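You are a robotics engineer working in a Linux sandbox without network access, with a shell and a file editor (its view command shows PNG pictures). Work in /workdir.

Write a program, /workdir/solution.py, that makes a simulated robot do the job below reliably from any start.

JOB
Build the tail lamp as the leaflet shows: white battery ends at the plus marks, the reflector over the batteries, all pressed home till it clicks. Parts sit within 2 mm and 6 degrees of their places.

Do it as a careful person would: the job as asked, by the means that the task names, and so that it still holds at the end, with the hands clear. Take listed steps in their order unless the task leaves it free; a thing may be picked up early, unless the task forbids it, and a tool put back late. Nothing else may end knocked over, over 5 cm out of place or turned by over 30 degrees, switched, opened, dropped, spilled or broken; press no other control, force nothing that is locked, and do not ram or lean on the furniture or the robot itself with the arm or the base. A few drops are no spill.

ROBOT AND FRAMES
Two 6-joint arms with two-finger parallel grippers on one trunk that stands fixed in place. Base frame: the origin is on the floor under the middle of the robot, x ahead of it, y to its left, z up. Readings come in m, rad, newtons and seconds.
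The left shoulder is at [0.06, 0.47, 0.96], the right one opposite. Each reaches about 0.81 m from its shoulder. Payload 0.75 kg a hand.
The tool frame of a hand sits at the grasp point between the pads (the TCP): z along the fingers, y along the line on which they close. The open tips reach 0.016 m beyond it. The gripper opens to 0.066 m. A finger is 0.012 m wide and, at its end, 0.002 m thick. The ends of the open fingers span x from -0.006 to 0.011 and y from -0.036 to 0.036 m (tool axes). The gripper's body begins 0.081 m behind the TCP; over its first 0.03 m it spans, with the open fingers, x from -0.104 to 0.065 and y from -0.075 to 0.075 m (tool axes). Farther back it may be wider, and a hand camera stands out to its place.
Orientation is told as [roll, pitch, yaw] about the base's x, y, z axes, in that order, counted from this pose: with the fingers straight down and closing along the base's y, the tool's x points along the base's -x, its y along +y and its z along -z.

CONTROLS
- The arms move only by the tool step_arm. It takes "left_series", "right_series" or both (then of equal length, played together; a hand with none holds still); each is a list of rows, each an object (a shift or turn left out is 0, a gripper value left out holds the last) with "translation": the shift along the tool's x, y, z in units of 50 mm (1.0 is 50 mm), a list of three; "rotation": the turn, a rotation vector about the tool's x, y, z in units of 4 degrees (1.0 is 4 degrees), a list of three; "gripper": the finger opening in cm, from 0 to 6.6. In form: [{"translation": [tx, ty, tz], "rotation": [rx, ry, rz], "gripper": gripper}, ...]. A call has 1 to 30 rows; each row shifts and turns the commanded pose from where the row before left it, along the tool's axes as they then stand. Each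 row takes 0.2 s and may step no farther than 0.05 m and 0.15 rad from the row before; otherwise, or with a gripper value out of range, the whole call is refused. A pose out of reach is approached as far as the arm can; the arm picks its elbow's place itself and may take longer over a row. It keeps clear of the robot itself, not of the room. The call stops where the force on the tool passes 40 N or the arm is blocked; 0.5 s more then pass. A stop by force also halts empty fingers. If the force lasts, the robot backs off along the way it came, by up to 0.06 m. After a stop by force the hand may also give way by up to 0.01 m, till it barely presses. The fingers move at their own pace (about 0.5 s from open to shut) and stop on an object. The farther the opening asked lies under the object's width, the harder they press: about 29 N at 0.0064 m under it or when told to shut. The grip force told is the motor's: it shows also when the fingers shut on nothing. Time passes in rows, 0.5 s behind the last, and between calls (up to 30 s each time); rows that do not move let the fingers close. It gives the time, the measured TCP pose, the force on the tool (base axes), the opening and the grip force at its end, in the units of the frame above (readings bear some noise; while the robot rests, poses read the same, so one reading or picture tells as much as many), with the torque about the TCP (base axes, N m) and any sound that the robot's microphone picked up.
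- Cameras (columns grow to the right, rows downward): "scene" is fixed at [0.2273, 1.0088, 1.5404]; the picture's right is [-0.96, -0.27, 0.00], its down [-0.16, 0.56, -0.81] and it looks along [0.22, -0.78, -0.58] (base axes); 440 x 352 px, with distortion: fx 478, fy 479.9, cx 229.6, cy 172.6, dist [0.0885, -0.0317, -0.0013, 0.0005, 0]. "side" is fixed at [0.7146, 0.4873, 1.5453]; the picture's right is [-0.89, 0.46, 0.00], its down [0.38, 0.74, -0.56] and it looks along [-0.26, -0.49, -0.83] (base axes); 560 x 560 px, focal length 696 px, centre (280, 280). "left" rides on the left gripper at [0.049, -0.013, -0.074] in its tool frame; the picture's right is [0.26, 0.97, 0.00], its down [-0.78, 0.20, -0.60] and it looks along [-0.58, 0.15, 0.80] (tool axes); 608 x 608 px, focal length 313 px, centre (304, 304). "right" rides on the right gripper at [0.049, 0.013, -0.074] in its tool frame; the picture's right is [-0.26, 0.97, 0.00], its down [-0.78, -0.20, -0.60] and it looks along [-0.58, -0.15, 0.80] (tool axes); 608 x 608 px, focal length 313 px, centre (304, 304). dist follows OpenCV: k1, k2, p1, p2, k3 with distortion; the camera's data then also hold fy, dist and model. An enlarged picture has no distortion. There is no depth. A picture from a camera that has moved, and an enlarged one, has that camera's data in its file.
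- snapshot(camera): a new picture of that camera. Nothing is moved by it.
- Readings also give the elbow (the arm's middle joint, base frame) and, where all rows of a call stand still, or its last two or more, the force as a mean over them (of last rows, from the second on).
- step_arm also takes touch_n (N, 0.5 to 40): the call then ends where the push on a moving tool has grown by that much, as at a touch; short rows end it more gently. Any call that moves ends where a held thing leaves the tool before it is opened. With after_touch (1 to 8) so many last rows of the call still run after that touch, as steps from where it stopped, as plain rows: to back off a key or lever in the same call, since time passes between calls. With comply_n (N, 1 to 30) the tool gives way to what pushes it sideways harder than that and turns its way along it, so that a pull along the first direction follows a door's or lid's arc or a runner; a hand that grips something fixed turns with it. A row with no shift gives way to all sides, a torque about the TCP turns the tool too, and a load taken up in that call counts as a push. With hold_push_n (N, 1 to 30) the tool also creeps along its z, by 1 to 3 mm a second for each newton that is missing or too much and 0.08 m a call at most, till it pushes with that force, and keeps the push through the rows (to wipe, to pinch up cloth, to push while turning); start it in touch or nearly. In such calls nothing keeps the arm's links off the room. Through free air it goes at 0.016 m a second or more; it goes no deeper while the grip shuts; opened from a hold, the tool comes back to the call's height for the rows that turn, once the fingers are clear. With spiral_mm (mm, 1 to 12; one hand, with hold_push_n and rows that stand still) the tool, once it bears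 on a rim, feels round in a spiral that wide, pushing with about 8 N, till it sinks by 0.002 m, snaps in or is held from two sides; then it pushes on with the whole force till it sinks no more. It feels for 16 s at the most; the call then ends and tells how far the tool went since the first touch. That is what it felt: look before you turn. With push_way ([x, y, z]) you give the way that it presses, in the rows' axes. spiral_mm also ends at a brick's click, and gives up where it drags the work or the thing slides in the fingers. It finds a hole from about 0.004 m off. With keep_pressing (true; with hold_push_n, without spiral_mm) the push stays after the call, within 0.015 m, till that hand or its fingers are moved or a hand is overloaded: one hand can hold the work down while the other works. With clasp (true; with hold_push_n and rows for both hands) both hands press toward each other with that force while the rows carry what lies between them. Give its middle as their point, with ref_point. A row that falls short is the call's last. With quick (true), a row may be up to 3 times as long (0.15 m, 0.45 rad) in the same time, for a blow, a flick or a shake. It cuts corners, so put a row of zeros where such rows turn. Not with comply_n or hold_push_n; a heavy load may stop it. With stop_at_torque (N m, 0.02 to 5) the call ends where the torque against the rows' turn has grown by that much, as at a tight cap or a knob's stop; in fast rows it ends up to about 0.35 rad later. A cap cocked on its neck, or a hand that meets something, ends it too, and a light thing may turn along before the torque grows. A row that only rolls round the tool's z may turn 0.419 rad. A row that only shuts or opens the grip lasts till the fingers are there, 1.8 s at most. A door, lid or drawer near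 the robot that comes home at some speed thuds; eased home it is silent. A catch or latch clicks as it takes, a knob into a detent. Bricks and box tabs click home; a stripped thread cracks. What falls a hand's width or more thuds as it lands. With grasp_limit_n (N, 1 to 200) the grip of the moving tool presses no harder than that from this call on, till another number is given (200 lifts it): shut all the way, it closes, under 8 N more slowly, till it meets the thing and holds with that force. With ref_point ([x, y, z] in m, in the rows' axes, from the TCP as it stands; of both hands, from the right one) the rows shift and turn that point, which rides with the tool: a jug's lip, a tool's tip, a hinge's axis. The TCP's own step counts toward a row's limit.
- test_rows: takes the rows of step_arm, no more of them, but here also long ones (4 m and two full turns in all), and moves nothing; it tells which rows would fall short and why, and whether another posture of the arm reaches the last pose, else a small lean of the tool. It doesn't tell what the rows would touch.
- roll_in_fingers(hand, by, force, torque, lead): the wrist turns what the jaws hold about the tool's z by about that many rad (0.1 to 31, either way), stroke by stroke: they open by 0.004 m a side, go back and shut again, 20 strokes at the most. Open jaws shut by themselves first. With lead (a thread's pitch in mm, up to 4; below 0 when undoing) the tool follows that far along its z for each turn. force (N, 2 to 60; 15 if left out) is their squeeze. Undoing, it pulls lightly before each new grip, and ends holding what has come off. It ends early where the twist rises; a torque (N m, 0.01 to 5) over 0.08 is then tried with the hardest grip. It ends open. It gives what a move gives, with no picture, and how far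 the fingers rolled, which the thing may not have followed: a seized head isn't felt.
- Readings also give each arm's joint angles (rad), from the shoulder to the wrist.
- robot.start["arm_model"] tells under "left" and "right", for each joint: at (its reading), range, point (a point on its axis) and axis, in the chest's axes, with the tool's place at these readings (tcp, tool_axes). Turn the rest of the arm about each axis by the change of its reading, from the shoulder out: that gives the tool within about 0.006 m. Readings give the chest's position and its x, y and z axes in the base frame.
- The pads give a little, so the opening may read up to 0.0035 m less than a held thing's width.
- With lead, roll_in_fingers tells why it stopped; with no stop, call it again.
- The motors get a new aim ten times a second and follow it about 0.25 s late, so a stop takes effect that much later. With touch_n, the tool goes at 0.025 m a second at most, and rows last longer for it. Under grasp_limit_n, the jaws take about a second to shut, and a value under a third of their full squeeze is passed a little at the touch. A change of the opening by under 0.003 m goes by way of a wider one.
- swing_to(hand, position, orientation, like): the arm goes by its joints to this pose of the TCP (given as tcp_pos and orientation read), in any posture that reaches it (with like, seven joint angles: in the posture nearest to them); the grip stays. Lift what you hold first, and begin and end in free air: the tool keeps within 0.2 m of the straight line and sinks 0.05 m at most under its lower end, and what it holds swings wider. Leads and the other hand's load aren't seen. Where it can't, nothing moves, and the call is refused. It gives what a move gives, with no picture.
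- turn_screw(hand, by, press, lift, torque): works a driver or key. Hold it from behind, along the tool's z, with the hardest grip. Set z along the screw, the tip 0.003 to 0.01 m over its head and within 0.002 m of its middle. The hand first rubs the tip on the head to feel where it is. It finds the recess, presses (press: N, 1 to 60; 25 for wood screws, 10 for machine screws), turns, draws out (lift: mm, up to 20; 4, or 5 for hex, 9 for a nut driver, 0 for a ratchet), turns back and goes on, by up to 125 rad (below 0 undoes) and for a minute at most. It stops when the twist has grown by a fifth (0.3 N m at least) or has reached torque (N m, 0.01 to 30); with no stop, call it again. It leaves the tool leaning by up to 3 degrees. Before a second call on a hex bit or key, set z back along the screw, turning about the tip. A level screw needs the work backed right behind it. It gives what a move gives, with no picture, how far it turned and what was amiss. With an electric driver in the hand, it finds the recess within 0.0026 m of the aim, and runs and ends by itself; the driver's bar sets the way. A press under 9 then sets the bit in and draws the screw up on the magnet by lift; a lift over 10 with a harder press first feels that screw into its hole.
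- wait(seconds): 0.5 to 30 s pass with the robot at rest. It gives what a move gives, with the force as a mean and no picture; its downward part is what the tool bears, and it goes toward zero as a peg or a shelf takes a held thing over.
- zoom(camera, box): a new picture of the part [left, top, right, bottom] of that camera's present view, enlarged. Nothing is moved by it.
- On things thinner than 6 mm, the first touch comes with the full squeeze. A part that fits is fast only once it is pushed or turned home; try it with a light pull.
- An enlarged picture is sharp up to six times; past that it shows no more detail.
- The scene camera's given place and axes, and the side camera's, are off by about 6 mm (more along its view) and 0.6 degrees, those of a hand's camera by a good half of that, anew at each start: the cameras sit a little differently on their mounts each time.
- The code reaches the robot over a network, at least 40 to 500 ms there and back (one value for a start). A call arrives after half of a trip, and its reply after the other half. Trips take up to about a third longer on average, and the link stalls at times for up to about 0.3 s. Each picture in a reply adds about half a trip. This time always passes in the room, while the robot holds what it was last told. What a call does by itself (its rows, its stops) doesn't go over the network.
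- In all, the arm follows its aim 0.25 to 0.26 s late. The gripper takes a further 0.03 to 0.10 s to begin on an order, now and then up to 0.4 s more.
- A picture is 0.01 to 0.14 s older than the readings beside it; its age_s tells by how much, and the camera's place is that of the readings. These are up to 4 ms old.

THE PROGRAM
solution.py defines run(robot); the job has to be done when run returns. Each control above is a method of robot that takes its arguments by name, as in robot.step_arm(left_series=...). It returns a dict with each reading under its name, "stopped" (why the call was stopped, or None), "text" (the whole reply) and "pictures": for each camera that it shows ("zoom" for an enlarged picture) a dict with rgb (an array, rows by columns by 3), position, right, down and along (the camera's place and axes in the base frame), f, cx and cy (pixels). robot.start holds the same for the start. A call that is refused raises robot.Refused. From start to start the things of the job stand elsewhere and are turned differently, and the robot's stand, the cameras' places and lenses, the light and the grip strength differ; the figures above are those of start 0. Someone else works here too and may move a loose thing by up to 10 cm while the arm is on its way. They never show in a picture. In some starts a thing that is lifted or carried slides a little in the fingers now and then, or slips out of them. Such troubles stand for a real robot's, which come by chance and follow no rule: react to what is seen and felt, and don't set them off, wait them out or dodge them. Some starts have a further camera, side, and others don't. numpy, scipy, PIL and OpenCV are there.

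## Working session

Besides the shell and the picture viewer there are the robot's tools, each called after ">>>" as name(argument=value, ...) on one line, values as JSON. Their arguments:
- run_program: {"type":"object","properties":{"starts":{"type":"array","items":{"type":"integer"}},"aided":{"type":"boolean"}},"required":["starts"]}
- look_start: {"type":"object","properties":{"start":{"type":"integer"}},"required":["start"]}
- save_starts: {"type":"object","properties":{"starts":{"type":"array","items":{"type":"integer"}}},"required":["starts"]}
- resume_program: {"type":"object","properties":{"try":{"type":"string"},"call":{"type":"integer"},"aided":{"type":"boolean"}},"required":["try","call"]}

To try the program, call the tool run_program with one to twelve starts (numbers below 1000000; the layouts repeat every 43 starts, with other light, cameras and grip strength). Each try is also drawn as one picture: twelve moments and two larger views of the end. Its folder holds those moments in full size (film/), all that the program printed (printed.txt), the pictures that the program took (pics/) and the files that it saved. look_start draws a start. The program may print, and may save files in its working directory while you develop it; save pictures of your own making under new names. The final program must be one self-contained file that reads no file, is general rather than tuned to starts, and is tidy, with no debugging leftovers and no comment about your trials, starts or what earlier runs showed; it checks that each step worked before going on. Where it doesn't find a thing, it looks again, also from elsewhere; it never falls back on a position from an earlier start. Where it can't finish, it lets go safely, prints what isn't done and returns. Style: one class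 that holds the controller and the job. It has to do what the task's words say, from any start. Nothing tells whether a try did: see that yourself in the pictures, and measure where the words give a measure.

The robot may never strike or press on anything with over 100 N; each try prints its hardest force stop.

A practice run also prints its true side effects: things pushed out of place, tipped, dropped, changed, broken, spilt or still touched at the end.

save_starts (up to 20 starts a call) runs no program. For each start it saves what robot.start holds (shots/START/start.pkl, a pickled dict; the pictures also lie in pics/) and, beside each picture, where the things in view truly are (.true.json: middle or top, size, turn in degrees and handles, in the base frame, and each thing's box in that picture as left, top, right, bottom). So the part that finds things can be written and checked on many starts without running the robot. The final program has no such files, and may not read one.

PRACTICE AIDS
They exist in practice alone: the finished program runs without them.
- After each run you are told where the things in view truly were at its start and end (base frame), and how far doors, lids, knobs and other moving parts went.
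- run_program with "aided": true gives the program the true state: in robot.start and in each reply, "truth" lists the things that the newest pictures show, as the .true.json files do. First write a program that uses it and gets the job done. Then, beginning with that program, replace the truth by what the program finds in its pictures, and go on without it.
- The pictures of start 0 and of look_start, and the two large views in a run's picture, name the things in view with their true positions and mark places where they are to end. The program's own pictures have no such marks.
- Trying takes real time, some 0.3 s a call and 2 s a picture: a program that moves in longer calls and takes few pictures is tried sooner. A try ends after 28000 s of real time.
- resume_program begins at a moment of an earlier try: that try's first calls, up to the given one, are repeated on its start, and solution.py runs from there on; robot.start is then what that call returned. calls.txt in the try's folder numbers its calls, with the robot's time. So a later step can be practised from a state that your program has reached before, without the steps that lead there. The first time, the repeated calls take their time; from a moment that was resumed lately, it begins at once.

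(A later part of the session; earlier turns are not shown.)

```bash
cd /workdir; sed -n 400,771p src/job.py
```

```text
        guess = inv(arm.eye) @ part.grip
        view = view or self.picture(arm, carry(guess, corners(part.kind, 5)))
        first = part.plainness is None
        plain = part.kind.sharpness + 0.08 if first else 0.85 * part.plainness
        fit = best_fit(view, part.kind.form, guess, doubt(1.5, 1.2, 2, 1) if first else doubt(0.25, 0.25, 0.4, 0.2), covers, 1 + 4 * first)
        if fit.score < plain:
            across = np.abs(part.grasp.tool[:3, 1])
            slid = best_fit(view, part.kind.form, guess, np.r_[(4 - 3 * across) * MM, (1.5 + 7 * across) * DEG], covers, 16)
            if slid.score > (fit.score if first else max(plain, 1.25 * fit.score)):
                fit = slid
        if fit.score < 0.75 * part.kind.sharpness:
            raise RuntimeError(f"the {part.name} can't be made out in the fingers")
        if first:
            part.plainness = fit.score
        if first or fit.score > plain:
            part.grip = arm.eye @ fit.T

    def compare(self, arm, far=False):
        """Measure the held part and the lamp in one picture. Through the lens, the mirror block marks the lamp."""
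        part, lamp, camera = arm.held, self.lamp, self.camera(arm)
        guess = inv(camera) @ lamp.pose
        view = self.picture(arm, np.vstack([carry(inv(arm.eye) @ part.grip, corners(part.kind)),
                                            carry(guess, corners(lamp.kind))]))
        self.measure_held(arm, view)
        form, covers, good = lamp.kind.form, self.covers(arm), 0.33
        if part.name == "lens":
            form, good = self.landmark, 0.28
            covers = self.covers(arm, False) + moved(part.kind.form, inv(arm.eye) @ part.grip).solids[1:]
        fit = best_fit(view, form, guess, doubt(2.5, 1.2, 0.6, 1.2) if far else doubt(1.2, 0.6, 0.3, 0.6), covers, 3)
        if fit.score < good:
            fit = max(fit, best_fit(view, form, guess, doubt(6, 1.2, 0.6, 4), covers, 24), key=merit)
        if fit.score < 0.75 * good or fit.count < 30:
            lamp.pose = lamp.spot = None
            raise RuntimeError("the lamp is not where it was")
        lamp.pose, lamp.spot = camera @ fit.T, None

    # ------------------------------------------------------------ planning

    def obstacles(self, part):
        others = [(other.pose, other.kind.half, other.pose[2, 3] + other.kind.top * MM)
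                  for other in self.parts if other is not part]
        return others + list(self.boards.values())

    def handling(self, part):
        """The places where a part lies or may be put, and for each arm and grasp the cost of holding it there."""
        obstacles, grasps = self.obstacles(part), GRASPS[part.name]
        own = [part.pose, part.pose @ pose(yaw=np.pi)] if part.kind.turnable else [part.pose]
        places = np.concatenate([own, free_places(part.name, self.ground, obstacles, self.table)])
        costs = holding_costs(self.arms, grasps, places)
        below = [thing for thing in obstacles if clearance(part.pose[:3, 3], [thing]) > 0]
        costs[:, :len(own)] += np.tile([[crowding(g, place, below) for place in own] for g in grasps], (2, 1))
        for row, (arm, g) in enumerate((arm, g) for arm in self.arms for g in grasps):
            costs[row] += 0.5 * sum(a is arm and b is g for a, b in self.failed_grasps)
            if part is self.lamp and not g.fits and len(self.steps) < len(STEPS) - 2:
                costs[row] = np.inf
        return places, costs, len(own)

    def choice(self, part, row):
        grasps = GRASPS[part.name]
        return self.arms[row // len(grasps)], grasps[row % len(grasps)]

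    def fetching(self, part):
        """For each arm and grasp, the cost of getting a part so into the hand, and the first move toward that."""
        places, costs, own = self.handling(part)
        start = costs[:, :own].argmin(1)
        direct = costs[:, :own].min(1)
        firsts = [(row, places[start[row]], None) for row in range(len(costs))]
        if len(places) == own:
            return direct, firsts
        carried = direct[:, None] + costs[:, own:] + MOVE_COSTS[part.name]
        carrier = carried.argmin(0)
        relayed = carried.min(0) + costs[:, own:]
        for row, stop in enumerate(relayed.argmin(1)):
            if relayed[row, stop] < direct[row]:
                firsts[row] = (carrier[stop], places[start[carrier[stop]]], places[own + stop])
        return np.minimum(direct, relayed.min(1)), firsts

    def next_move(self):
        """The first move of the cheapest way through the steps that are left: the part, the arm, the grasp,
        the part's pose as it is to be taken, and the place to put it (None for its seat)."""
        places, carrying, _ = self.handling(self.lamp)
        value = np.zeros(len(places))
        for step, part in zip(self.steps[::-1], self.parts[:0:-1]):
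            fetch, firsts = self.fetching(part)
            grasps = GRASPS[part.name]
            fitting = holding_costs(self.arms, grasps, places @ step.seat, step.care) + fetch[:, None]
            fitting[~np.tile([g.fits for g in grasps], 2)] = np.inf
            value = value + np.minimum(fitting.min(0), 200 if step is not self.steps[0] else np.inf)
            row, taken, target = firsts[fitting[:, 0].argmin()]
            move = (part, *self.choice(part, row), taken, target)
            for _ in range(2):
                onward = carrying + value
                moving = carrying + onward.min(1)[:, None] + MOVE_COSTS["base"]
                if moving[:, 0].min() < value[0]:
                    row = moving[:, 0].argmin()
                    move = (self.lamp, *self.choice(self.lamp, row), places[0], places[onward[row].argmin()])
                value = np.minimum(value, moving.min(0))
        return move if np.isfinite(value[0]) else None

    def remoteness(self, part):
        return holding_costs(self.arms, GRASPS[part.name], part.pose[None]).min()

    def best_pull(self, part):
        """The arm, the closed fingers' pose on a part and the place to slide it to, where a grasp reaches it better."""
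        obstacles = self.obstacles(part)
        pulls = [grasp(0, part.kind.top, yaw, lean, 0) for yaw in range(0, 360, 30) for lean in (0, 16, 28, 38, 46)]
        ways = np.array([(r * np.cos(a), r * np.sin(a), 0) for r in (30, 45, 60, 80, 100) for a in np.arange(24) * 15 * DEG]) * MM
        ends, halfway = (np.array([pose(*share * way) @ part.pose for way in ways]) for share in (1, 0.5))
        free = has_room(part.name, ends, self.ground, obstacles, (6, 12)) & has_room(part.name, halfway, self.ground, obstacles, (2, 2))
        costs = holding_costs(self.arms, pulls, np.concatenate([[part.pose], ends]))
        costs = (costs[:, :1] + costs[:, 1:] + np.tile([crowding(g, part.pose, obstacles) for g in pulls], 2)[:, None]
                 + 3 * holding_costs(self.arms, GRASPS[part.name], ends).min(0) + 10 * np.linalg.norm(ways, axis=1))
        costs[:, ~free] = np.inf
        row, column = np.unravel_index(costs.argmin(), costs.shape)
        if not np.isfinite(costs[row, column]):
            return None
        return self.arms[row // len(pulls)], pulls[row % len(pulls)], ends[column]

    # ------------------------------------------------------------ handling

    def look_at(self, arm, part, tool_in_part):
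        """Look at a part from above a pose of the tool. Returns whether it lay where it was thought to."""
        expected = part.pose
        lack = part.kind.top * MM + 45 * MM - carry(tool_in_part, TIP)[2]
        self.make_room(arm)
        for more in (0, 50 * MM):
            self.travel(arm, lifted(expected @ tool_in_part, lack + more), WIDE_OPEN)
            if self.sight(arm, part, far=True):
                return apart(part.pose, expected) < 20 * MM and turn_between(part.pose, expected) < 12 * DEG
        part.pose = part.spot = None
        raise RuntimeError(f"the {part.name} is not where it was")

    def touch_down(self, arm, goal, point, depth):
        """Lower a point of the tool past a goal, by some depth at most, till something bears it."""
        for below in np.arange(2.5 * MM, depth, 3 * MM):
            self.glide(arm, lifted(goal, -below) @ inv(point), speed=3 * MM, touching=True)
            if (self.tool(arm) @ point)[2, 3] > goal[2, 3] - below + 2 * MM:
                return

    def pick(self, arm, part, held):
        """Take a part up with a grasp and measure it in the fingers."""
        point = inv(held.tool) @ held.point
        hover = part.kind.top * MM - held.point[2, 3] + 7 * MM

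        def above(height):
            return lifted(part.pose @ held.point, height)

        self.glide(arm, above(hover) @ inv(point))
        self.home_in(arm, above(hover), point, doubt(2, 3, 1.5, 1.5))
        if not self.sight(arm, part, far=False):
            raise RuntimeError(f"the {part.name} can't be made out from close by")
        if held.width + 14 * MM < WIDE_OPEN:
            self.grip(arm, held.width + 14 * MM)
        self.home_in(arm, above(hover), point, doubt(1, 3, 1.2, 1))
        if held.point[2, 3] + part.spot.height < MM:
            self.touch_down(arm, above(-held.point[2, 3]), point, 7 * MM)
            self.relax(arm)
            down = self.is_at(arm, above(0), point, doubt(4, 4, 4, 4))
        else:
            self.glide(arm, above(0.5 * MM) @ inv(point), speed=4 * MM, touching=True)
            depth = 1.0 if part.name in ("circuit board", "seal", "reflector") else 1.5
            down = (self.is_at(arm, above(0), point, doubt(5, 4.5, 4, 4))
                    and self.home_in(arm, above(0), point, doubt(2.8, depth, 2.5, 2.5), 8))
        if not down:
            raise RuntimeError(f"the fingers didn't get round the {part.name}")
        slid = twist(held.tool @ inv(self.tool(arm)) @ part.pose)
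        across = np.abs(held.tool[:3, 1]) > 0.7
        part.grip = inv(held.tool) @ untwist(slid * np.r_[~across, across])
        self.grip(arm, 0)
        if abs(arm.width - held.width + MM) > 3 * MM or arm.width < 0.5 * MM:
            part.spot = None
            raise RuntimeError(f"the fingers didn't close on the {part.name}")
        if part.home is None or not self.is_on_lamp(part):
            part.home = part.pose
        arm.held, part.grasp, part.spot, part.plainness = part, held, None, None
        self.rise(arm, 25 * MM)
        self.measure_held(arm)

    def draw_nearer(self, arm, part, pull, end):
        """Slide a part over the table with the closed fingertips pressed on its top."""
        way, point = end[:3, 3] - part.pose[:3, 3], inv(pull.tool) @ pull.point
        start = part.pose @ pull.point
        self.glide(arm, lifted(start, 8 * MM) @ inv(point), 0)
        self.home_in(arm, lifted(start, 8 * MM), point, doubt(1.5, 3, 3, 3), 4)
        self.touch_down(arm, start, point, 17 * MM)
        start = lifted(start, (self.tool(arm) @ point - start)[2, 3] - 4 * MM)
        path = [self.joints(arm, pose(*share * way) @ start @ inv(point)) for share in np.linspace(0, 1, 5)]
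        self.follow(arm, path, speed=6 * MM, touching=True)
        part.pose, part.spot = pose(*way) @ part.pose, None
        self.relax(arm)
        self.rise(arm, 25 * MM)
        self.look_at(arm, part, pull.tool)

    def is_on_lamp(self, part):
        return part is not self.lamp and clearance(part.pose[:3, 3], [(self.lamp.pose, self.lamp.kind.half, 0)]) < 0

    def let_go(self, arm, room):
        """Open the fingers by some room and lift them off."""
        part = arm.held
        self.relax(arm)
        part.pose, arm.held = self.tool(arm) @ part.grip, None
        self.grip(arm, part.grasp.width + room)
        self.rise(arm, 22 * MM)
        self.follow(arm, [self.raised(arm, arm.q, 25 * MM)], WIDE_OPEN)

    def put_down(self, arm, place):
        part = arm.held
        self.travel(arm, lifted(place, 14 * MM) @ inv(part.grip))
        self.measure_held(arm)
        self.home_in(arm, lifted(place, 7 * MM), part.grip, doubt(1.5, 2.5, 1.5, 2), 6)
        self.touch_down(arm, place, part.grip, 7 * MM)
        self.let_go(arm, 10 * MM)
        part.pose = pose(*part.pose[:2, 3], place[2, 3], yaw_of(part.pose))
        if not self.sight(arm, part, far=True):
            part.pose = None

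    def lower_into_seat(self, arm, step):
        """One try at bringing the held part down past what guides it. Returns its shift (mm) from the seat.

        A part that goes round the wall hooks it with one corner first and draws the lamp into line."""
        part, lamp = arm.held, self.lamp
        eye, shoulder = carry(inv(lamp.pose @ step.seat), [self.camera(arm)[:3, 3], arm.chain.shoulder])
        lead = np.sign([-eye[0], shoulder[1]]) * (step.dip > 0)
        pitch, roll = step.dip / (2 * part.kind.half - 8) * lead * [1, -1]

        def at(height, aside=0.0, tilt=1.0):
            return lamp.pose @ step.seat @ shift(*aside * lead, height) @ pose(pitch=tilt * pitch, roll=tilt * roll)

        def lower(*goals):
            self.follow(arm, [self.joints(arm, goal @ inv(part.grip)) for goal in goals], speed=1.5 * MM, touching=True)

        hover = step.entry + step.dip + 2.3
        tolerance = np.r_[doubt(step.play, 1.4, 0.9, 0)[:5], 0.7 * step.play / part.kind.half.max()]
        self.glide(arm, at(hover + 1.5, 1.6) @ inv(part.grip), speed=4 * MM)
        for _ in range(5):
            self.home_in(arm, at(hover, 1.6), part.grip, tolerance)
            self.compare(arm)
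            if self.is_at(arm, at(hover, 1.6), part.grip, 1.3 * tolerance):
                break
        if step.dip:
            hook, halfway = step.entry + 0.22 * step.dip, step.entry - 0.4 * step.dip
            lower(at(hook + 0.5, 1.6))
            self.home_in(arm, at(hook, 1.6), part.grip, doubt(1.1, 0.15 * step.dip + 0.2, 1.2, 0.9), 6)
            self.nudge(arm, at(hook, -1.5), part.grip, doubt(1, 0.4, 1.2, 0.5))
            lower(at(halfway, -4.5, 0.5), at(halfway - 2.5, -5.5, 0))
        else:
            lower(at(max(step.entry - 5, 0)))
            if step.entry > 6 and self.is_at(arm, at(step.entry - 5), part.grip, doubt(9, 3, 9, 9)):
                lower(at(0))
        if step.dip:
            lamp.pose = lamp.pose @ shift(*-4.5 * lead)
        self.compare(arm, far=True)
        return -self.miss_of(arm, at(0, tilt=0), part.grip)[0][:3] / MM

    def press_home(self, arm, step, clicks):
        """Press harder and harder till a click beyond the given count is heard. Returns whether the part is home."""
        for force in (6, 12, 19) if step.clicks else (10,):
            if self.clicks == clicks:
                self.bear_down(arm, force, arm.held.grip)
        self.relax(arm)
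        return self.clicks > clicks or not step.clicks

    def fit_in(self, arm, step):
        """Bring the held part to its seat and press it home."""
        part, lamp, clicks = arm.held, self.lamp, self.clicks

        def high():
            return lamp.pose @ step.seat @ shift(z=step.entry + step.dip + 14)

        self.travel(arm, high() @ inv(part.grip))
        for _ in range(7):
            self.compare(arm, far=True)
            self.home_in(arm, high(), part.grip, doubt(2.5, 14, 2, 2), 4)
            x, y, height = self.lower_into_seat(arm, step)
            inside = height < max(step.entry - 1.8, 3) and max(abs(x), abs(y)) < 2
            if (inside or self.clicks > clicks) and self.press_home(arm, step, clicks):
                break
            self.rise(arm, (step.entry + step.dip + 6 - min(height, step.entry)) * MM)
        else:
            raise RuntimeError(f"the {part.name} didn't go home")
        self.let_go(arm, 1.5 * MM if part.name == "circuit board" else 6 * MM)
        seat = step.seat if step.clicks else self.seat_seen(arm, part, step)
        lamp.kind = with_part(lamp.kind, part.name, seat)
        if part.name == "mirror block":
            self.landmark = moved(part.kind.form, seat)
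        del self.steps[0], self.parts[1]

    def seat_seen(self, arm, part, step):
        """Check by sight that a part which doesn't click is down in its place. Returns its pose in the lamp."""
        lamp, camera, covers, form = self.lamp, self.camera(arm), self.covers(arm), part.kind.form
        guess = inv(camera) @ lamp.pose
        view = self.picture(arm, carry(guess, corners(lamp.kind, 8)))
        body = best_fit(view, lamp.kind.form, guess, doubt(3.5, 1.5, 0.8, 2), covers + moved(form, guess @ step.seat).solids, 8)
        covers, seat = covers + moved(lamp.kind.form, body.T).solids, body.T @ step.seat
        fit = max((best_fit(view, form, seat @ shift(z=height), doubt(1, 1.5, 1.5, 1), covers, 4) for height in (0, step.entry)), key=merit)
        lamp.pose, lamp.spot, part.pose = camera @ body.T, None, camera @ fit.T
        off = np.abs(carry(inv(seat) @ fit.T, corners(part.kind)) - corners(part.kind)).max(0)
        if np.any(off > np.array([2.5, 2.5, 3.5]) * MM) or fit.score < part.kind.sharpness or body.score < 0.28:
            raise RuntimeError(f"the {part.name} is not seen down in its place")
        return inv(body.T) @ best_fit(view, form, seat, doubt(0.7, 0.15, 0.2, 1.2), covers).T

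    # ------------------------------------------------------------ the job

    def advance(self):
        """Make one move: fit the next part, or bring it or the lamp to a better place first."""
        self.survey()
        move, step = self.next_move(), self.steps[0]
        far = self.parts[1] if move else max(self.parts[:2], key=self.remoteness)
        pull = self.best_pull(far) if not move or self.remoteness(far) > 2 else None
        if pull:
            if self.look_at(pull[0], far, pull[1].tool):
                self.draw_nearer(pull[0], far, *pull[1:])
            return
        if not move:
            raise LookupError(f"there is no way to bring the {step.name} and the lamp together")
        part, arm, held, taken, target = move
        if turn_between(taken, part.pose) > np.pi / 2:
            part.pose, part.spot = taken, None
        self.failed_grasps.append((arm, held))
        if (target is not None or self.look_at(arm, self.lamp, step.seat @ held.tool)) and self.look_at(arm, part, held.tool):
            self.pick(arm, part, held)
            if target is None:
                self.fit_in(arm, step)
            else:
                self.put_down(arm, target)
        self.failed_grasps.pop()

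    def free_hands(self):
        """Put back what a hand holds, and lift both hands off."""
        for arm in self.arms:
            if arm.held:
                try:
                    self.put_down(arm, arm.held.home)
                except RuntimeError as trouble:
                    print(f"While putting back: {trouble}.")
                    if arm.held:
                        self.let_go(arm, 10 * MM)
            elif not arm.parked:
                self.relax(arm)
                self.grip(arm, max(arm.width + 8 * MM, 30 * MM))
                self.rise(arm, 30 * MM)

    def do_step(self):
        """Work on the next step till it is done."""
        step, troubles = self.steps[0], 0
        self.failed_grasps.clear()
        for _ in range(16):
            try:
                self.advance()
            except RuntimeError as trouble:
                print(f"Trouble: {trouble}.")
                troubles += 1
                self.free_hands()
            if step is not next(iter(self.steps), None):
                return
            if troubles > 7:
                break
        raise LookupError(f"the {step.name} could not be fitted")

    def build(self):
        try:
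            while self.steps:
                self.do_step()
        except LookupError as trouble:
            print(f"Giving up: {trouble}.")
        for arm in self.arms:
            self.park(arm)
        print(f"Not done: {', '.join(step.name for step in self.steps)}." if self.steps else "The lamp is built.")


def run(robot):
    LampBuilder(robot).build()
```

```bash
cd /workdir; cat src/geom.py src/arms.py src/calib.py src/find.py
```

```text
from types import SimpleNamespace

import cv2
import numpy as np
from scipy import fft
from scipy.spatial import ConvexHull
from scipy.spatial.transform import Rotation

MM = 1e-3
DEG = np.pi / 180
UP = np.array([0.0, 0.0, 1.0])


# ---------------------------------------------------------------- poses

def pose(x=0.0, y=0.0, z=0.0, yaw=0.0, pitch=0.0, roll=0.0):
    T = np.eye(4)
    T[:3, :3] = Rotation.from_euler("xyz", [roll, pitch, yaw]).as_matrix()
    T[:3, 3] = x, y, z
    return T


def shift(x=0.0, y=0.0, z=0.0):
    """A shift given in mm."""
    return pose(x * MM, y * MM, z * MM)


def frame(axes, origin):
    T = np.eye(4)
    T[:3, :3] = Rotation.from_matrix(axes).as_matrix()
    T[:3, 3] = origin
    return T


def inv(T):
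    S = np.eye(4)
    S[:3, :3] = T[:3, :3].T
    S[:3, 3] = -T[:3, :3].T @ T[:3, 3]
    return S


def carry(T, points):
    return np.asarray(points) @ T[:3, :3].T + T[:3, 3]


def twist(T):
    """The shift and the rotation vector of a pose."""
    return np.r_[T[:3, 3], Rotation.from_matrix(T[:3, :3]).as_rotvec()]


def untwist(v):
    T = np.eye(4)
    T[:3, :3] = Rotation.from_rotvec(v[3:]).as_matrix()
    T[:3, 3] = v[:3]
    return T


def yaw_of(T):
    return np.arctan2(T[1, 0], T[0, 0])


def wrap(angle):
    return (angle + np.pi) % (2 * np.pi) - np.pi


def unit(v):
    return v / np.maximum(np.linalg.norm(v, axis=-1, keepdims=True), 1e-12)
from fit import *

# ---------------------------------------------------------------- kinematics

JOINTS = [0, 1, 3, 4, 5, 6]
TOOL_DOWN = np.diag([-1.0, 1.0, -1.0])
TIP = np.array([4.5, 0.0, 16.0]) * MM
STRAIGHT_ELBOW = 0.33
WIDE_OPEN = 0.066
TABLE_GUESS = 0.74


def chain_of(model, chest):
    """An arm's joint axes and its tool's pose at known joint angles, in the base frame."""
    points = carry(chest, np.array(model["point"])[JOINTS])
    home = chest @ frame(np.array(model["tool_axes"]).T, model["tcp"])
    upper, fore = points[2] - points[1], points[4] - points[2]
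    return SimpleNamespace(
        at=np.array(model["at"])[JOINTS], limits=np.array(model["range"])[JOINTS], points=points,
        axes=unit(np.array(model["axis"])[JOINTS]) @ chest[:3, :3].T, home=home, shoulder=points[1],
        wrist=carry(inv(home), points[4]), lengths=np.linalg.norm([upper, fore], axis=1))


def dot(a, b):
    return (a * b).sum(-1)


def spun(vector, axis, angle):
    along, angle = axis * dot(axis, vector)[..., None], np.asarray(angle)[..., None]
    return along + (vector - along) * np.cos(angle) + np.cross(axis, vector) * np.sin(angle)


def angle_about(axis, a, b):
    return np.arctan2(dot(axis, np.cross(a, b)), dot(a, b) - dot(axis, a) * dot(axis, b))


def forward(chain, q):
    """The tool's pose, and its shift and turn for each joint (base axes)."""
    R, t = np.eye(3), np.zeros(3)
    axes, points = np.zeros((6, 3)), np.zeros((6, 3))
    for j in range(6):
        axes[j], points[j] = R @ chain.axes[j], R @ chain.points[j] + t
        R = R @ cv2.Rodrigues(chain.axes[j] * (q[j] - chain.at[j]))[0]
        t = points[j] - R @ chain.points[j]
    T = np.eye(4)
    T[:3, :3], T[:3, 3] = R @ chain.home[:3, :3], R @ chain.home[:3, 3] + t
    return T, np.vstack([np.cross(axes, T[:3, 3] - points).T, axes.T])


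def gap(goal, T):
    """The shift and turn (base axes) from a pose to a goal."""
    return np.r_[goal[:3, 3] - T[:3, 3], Rotation.from_matrix(goal[:3, :3] @ T[:3, :3].T).as_rotvec()]


def wrist_of(chain, goal):
    return goal[..., :3, :3] @ chain.wrist + goal[..., :3, 3] - chain.shoulder


def inverse(chain, goal):
    """Joint angles with the elbow up for one pose of the tool or many. The elbow is straight where it falls short."""
    axes, points, (a, b) = chain.axes, chain.points, chain.lengths
    upper, fore, wrist = points[2] - points[1], points[4] - points[2], wrist_of(chain, goal)

    def bent(joint, before, after, cosine):
        bend = angle_about(axes[joint], before, after)
        return np.sign(bend) * np.arccos(np.clip(cosine, -1, 1)) - bend

    swing = angle_about(axes[0], upper + fore, wrist)
    elbow = bent(2, upper, fore, (dot(wrist, wrist) - a * a - b * b) / (2 * a * b))
    lift = angle_about(axes[1], upper + spun(fore, axes[2], elbow), spun(wrist, axes[0], -swing))
    side, pointing = (spun(spun(goal[..., :3, :3] @ (axis @ chain.home[:3, :3]), axes[0], -swing), axes[1], -lift - elbow)
                      for axis in axes[4:])
    pitch = bent(4, axes[3], axes[5], dot(axes[3], pointing))
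    turn = angle_about(axes[3], spun(axes[5], axes[4], pitch), pointing)
    roll = angle_about(axes[5], axes[4], spun(spun(side, axes[3], -turn), axes[4], -pitch))
    return wrap(chain.at + np.stack([swing, lift, elbow, turn, pitch, roll], -1))


def pinch(x=0.0, y=0.0, z=0.0, yaw=0.0, lean=0.0, heel=0.0):
    """The tool's pose with its fingertips at a point (mm) and the camera on the side that yaw gives.

    A positive lean lowers the camera and moves it outward; a heel lowers one of the fingers."""
    return shift(x, y, z) @ pose(yaw=yaw) @ pose(roll=heel) @ pose(pitch=lean) @ pose(roll=np.pi) @ pose(*-TIP)
from find import *

# ---------------------------------------------------------------- what the pictures tell of the arms

ERROR_SIZES = np.r_[np.full(6, 0.04), 1e-4, 0.04, 0.04, 1e-4, 0.04, 1e-4, doubt(1, 1, 0.3, 0.3)]
SIGHTING_NOISE = doubt(0.5, 0.5, 0.25, 0.25)


def true_tool(arm, q):
    """The tool's pose for read joint angles, and how the joints' and the mount's errors move it."""
    offset, sag, mount = np.split(arm.errors, 3)
    load = forward(arm.chain, q)[1][2]
    T, moves = forward(arm.chain, q + offset + sag * load)
    return T @ untwist(mount), np.c_[moves, moves * load, np.kron(np.eye(2), T[:3, :3])]


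def read_joints(arm, goal):
    """The joint readings at which the tool truly has a pose, or None if there are none."""
    offset, sag, mount = np.split(arm.errors, 3)
    goal = goal @ inv(untwist(mount))
    q = inverse(arm.chain, goal)
    T, moves = forward(arm.chain, q)
    q = q + np.linalg.solve(moves.T @ moves + 1e-5 * np.eye(6), moves.T @ gap(goal, T))
    reached = np.linalg.norm(gap(goal, T)[:3]) < 2 * MM
    q = q - offset - sag * forward(arm.chain, q - offset)[1][2]
    low, high = arm.chain.limits.T
    return q if np.all((q > low + 0.06) & (q < high - 0.06)) and q[2] > STRAIGHT_ELBOW and reached else None


def adjust(arms, sightings, table):
    """Fit the arms' errors and the poses of the sighted things to all sightings. Returns the table's height."""
    spots = list({id(s.spot): s.spot for s in sightings}.values())
    column = {id(spot): 37 + 6 * k for k, spot in enumerate(spots)}
    size = 37 + 6 * len(spots)
    for rounds in range(4):
        normal, pull = np.zeros((size, size)), np.zeros(size)

        def add(columns, slope, miss, weight):
            normal[np.ix_(columns, columns)] += slope.T @ weight @ slope
            pull[columns] -= slope.T @ weight @ miss

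        for arm in arms:
            add(18 * arm.index + np.arange(18), np.eye(18), arm.errors, np.diag(ERROR_SIZES ** -2))
        add([36], np.eye(1), np.array([table - TABLE_GUESS]), np.eye(1) / (4 * MM) ** 2)
        for spot in spots:
            slope = np.c_[np.eye(6), -np.eye(6)[2]]
            miss = np.r_[0, 0, spot.pose[2, 3] - table - spot.height, spot.pose[2, 1], -spot.pose[2, 0], 0]
            odd = np.sum((miss / spot.slack) ** 2) / 100 * (rounds > 1)
            add(np.r_[column[id(spot)] + np.arange(6), 36], slope, miss, np.diag(spot.slack ** -2) / (1 + odd ** 2))
        for s in sightings:
            tool, moves = true_tool(s.arm, s.q)
            seen = tool @ s.arm.eye @ s.T
            moves[:3] += np.cross(moves[3:].T, seen[:3, 3] - tool[:3, 3]).T
            miss = twist(inv(s.spot.pose) @ seen)
            weight = s.weight @ np.linalg.inv(np.eye(6) + SIGHTING_NOISE[:, None] ** 2 * s.weight)
            add(np.r_[18 * s.arm.index + np.arange(18), column[id(s.spot)] + np.arange(6)],
                np.c_[np.kron(np.eye(2), s.spot.pose[:3, :3].T) @ moves, -np.eye(6)],
                miss, weight / (1 + miss @ weight @ miss / 20))
        step = np.linalg.solve(normal, pull)
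        for arm in arms:
            arm.errors = arm.errors + step[18 * arm.index:18 * arm.index + 18]
        for spot in spots:
            spot.pose = spot.pose @ untwist(step[column[id(spot)]:][:6])
        table += step[36]
    return table
from parts import *

# ---------------------------------------------------------------- finding parts by their colours

def tints_of(rgb):
    """Brightness, redness and yellowness, which exposure and colour cast only shift."""
    red, green, blue = np.moveaxis(np.log(rgb.astype(np.float32) + 12), -1, 0)
    return np.dstack([0.6 * (red + green + blue) / 3, red - green, green - blue])


def stencil(part_kind, yaw):
    """A part's tints from above, less their mean, and the window in which they count."""
    half, cell, fine = part_kind.half, part_kind.cell, 4
    radius = int((np.linalg.norm(half) + 9) * MM / cell)

    def fill(canvas, polygon, value):
        points = carry(pose(yaw=yaw), np.c_[polygon, np.zeros(len(polygon))])[:, :2] * MM / cell + radius
        cv2.fillPoly(canvas, [np.rint((points + 0.5) * fine - 0.5).astype(np.int32)], value)

    size = 2 * radius + 1
    tints, window = np.zeros((size * fine, size * fine, 3), np.float32), np.zeros((size * fine, size * fine), np.float32)
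    fill(window, outline(*half + 7, 6), 1)
    for polygon, tint in part_kind.paint:
        fill(tints, polygon, tuple(np.multiply(tint, [0.6, 1, 1])))
    if part_kind is KINDS["seal"]:
        fill(window, outline(*half - 10), 0)
    tints, window = (cv2.resize(a, (size, size), interpolation=cv2.INTER_AREA) for a in (tints, window))
    tints = cv2.GaussianBlur(tints, (0, 0), 0.6).transpose(2, 0, 1)
    window /= window.sum()
    tints -= (tints * window).sum((1, 2), keepdims=True)
    return np.vstack([tints * window / np.sqrt((tints ** 2 * window).sum()), window[None]])


def clear_of(view, covers):
    """Which pixels the given solids (camera frame) leave free."""
    grid = np.stack(np.meshgrid(*[np.arange(2, n, 4) for n in view.size]), -1)
    rays = np.c_[(grid.reshape(-1, 2) - view.centre) / view.f, np.ones(grid.size // 2)]
    free = ~hidden(rays, np.zeros(3), covers, 1.5 * MM)
    return cv2.resize(free.reshape(grid.shape[:2]).astype(np.float32), tuple(view.size.tolist()))


def likely_places(view, camera, clear, part_kind, height, low, high, count):
    """The poses at which a part, lying at a height within a rectangle, looks most like the picture."""
    half, cell = part_kind.half, part_kind.cell
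    rim = half.max() * MM
    xs, ys = (a - rim + cell * np.arange(fft.next_fast_len(int((b - a + 2 * rim) / cell) + 12, True))
              for a, b in zip(low, high))
    grid = np.stack(np.meshgrid(xs, ys, [height + (min(part_kind.top, 3) if part_kind.foot else 0.5 * part_kind.top + 2) * MM]), -1)[:, :, 0]
    pixels = project(view, carry(inv(camera), grid))
    blur = max(cell * view.f / (camera[2, 3] - height) / 3.5, 0.3)
    tints = lookup(cv2.GaussianBlur(tints_of(view.rgb), (0, 0), blur), pixels).transpose(2, 0, 1)
    shown = (lookup(clear, pixels) > 0.5) & (pixels >= 0).all(2) & (pixels < view.size).all(2)
    if not shown.any():
        return []
    tints = (tints - np.median(tints[:, shown], axis=1)[:, None, None]) * shown
    layers = fft.rfft2(np.vstack([tints, [(tints ** 2).sum(0), shown]]).astype(np.float32))
    best, best_yaw = np.zeros(shown.shape), np.zeros(shown.shape)
    for yaw in np.arange(0, 180 if part_kind.turnable else 360, 5 if part_kind is KINDS["seal"] else 15) * DEG:
        pattern = stencil(part_kind, yaw)
        spectra = fft.rfft2(pattern, shown.shape).conj()
        sums = fft.irfft2(np.vstack([layers * spectra[3], [(layers[:3] * spectra[:3]).sum(0)]]), shown.shape)
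        spread = np.maximum(sums[3] - (sums[:3] ** 2).sum(0), 0)
        score = np.roll(sums[5] / np.sqrt(spread + 0.002) * (sums[4] > 0.75), pattern.shape[1] // 2, (0, 1))
        best_yaw[score > best] = yaw
        best = np.maximum(best, score)
    best *= ((grid[..., :2] >= low) & (grid[..., :2] <= high)).all(2)
    places = []
    for _ in range(count):
        row, column = np.unravel_index(best.argmax(), best.shape)
        places.append((best[row, column], pose(xs[column], ys[row], height, best_yaw[row, column])))
        best[np.hypot(grid[..., 0] - xs[column], grid[..., 1] - ys[row]) < (half.min() + 15) * MM] = 0
    return places
```

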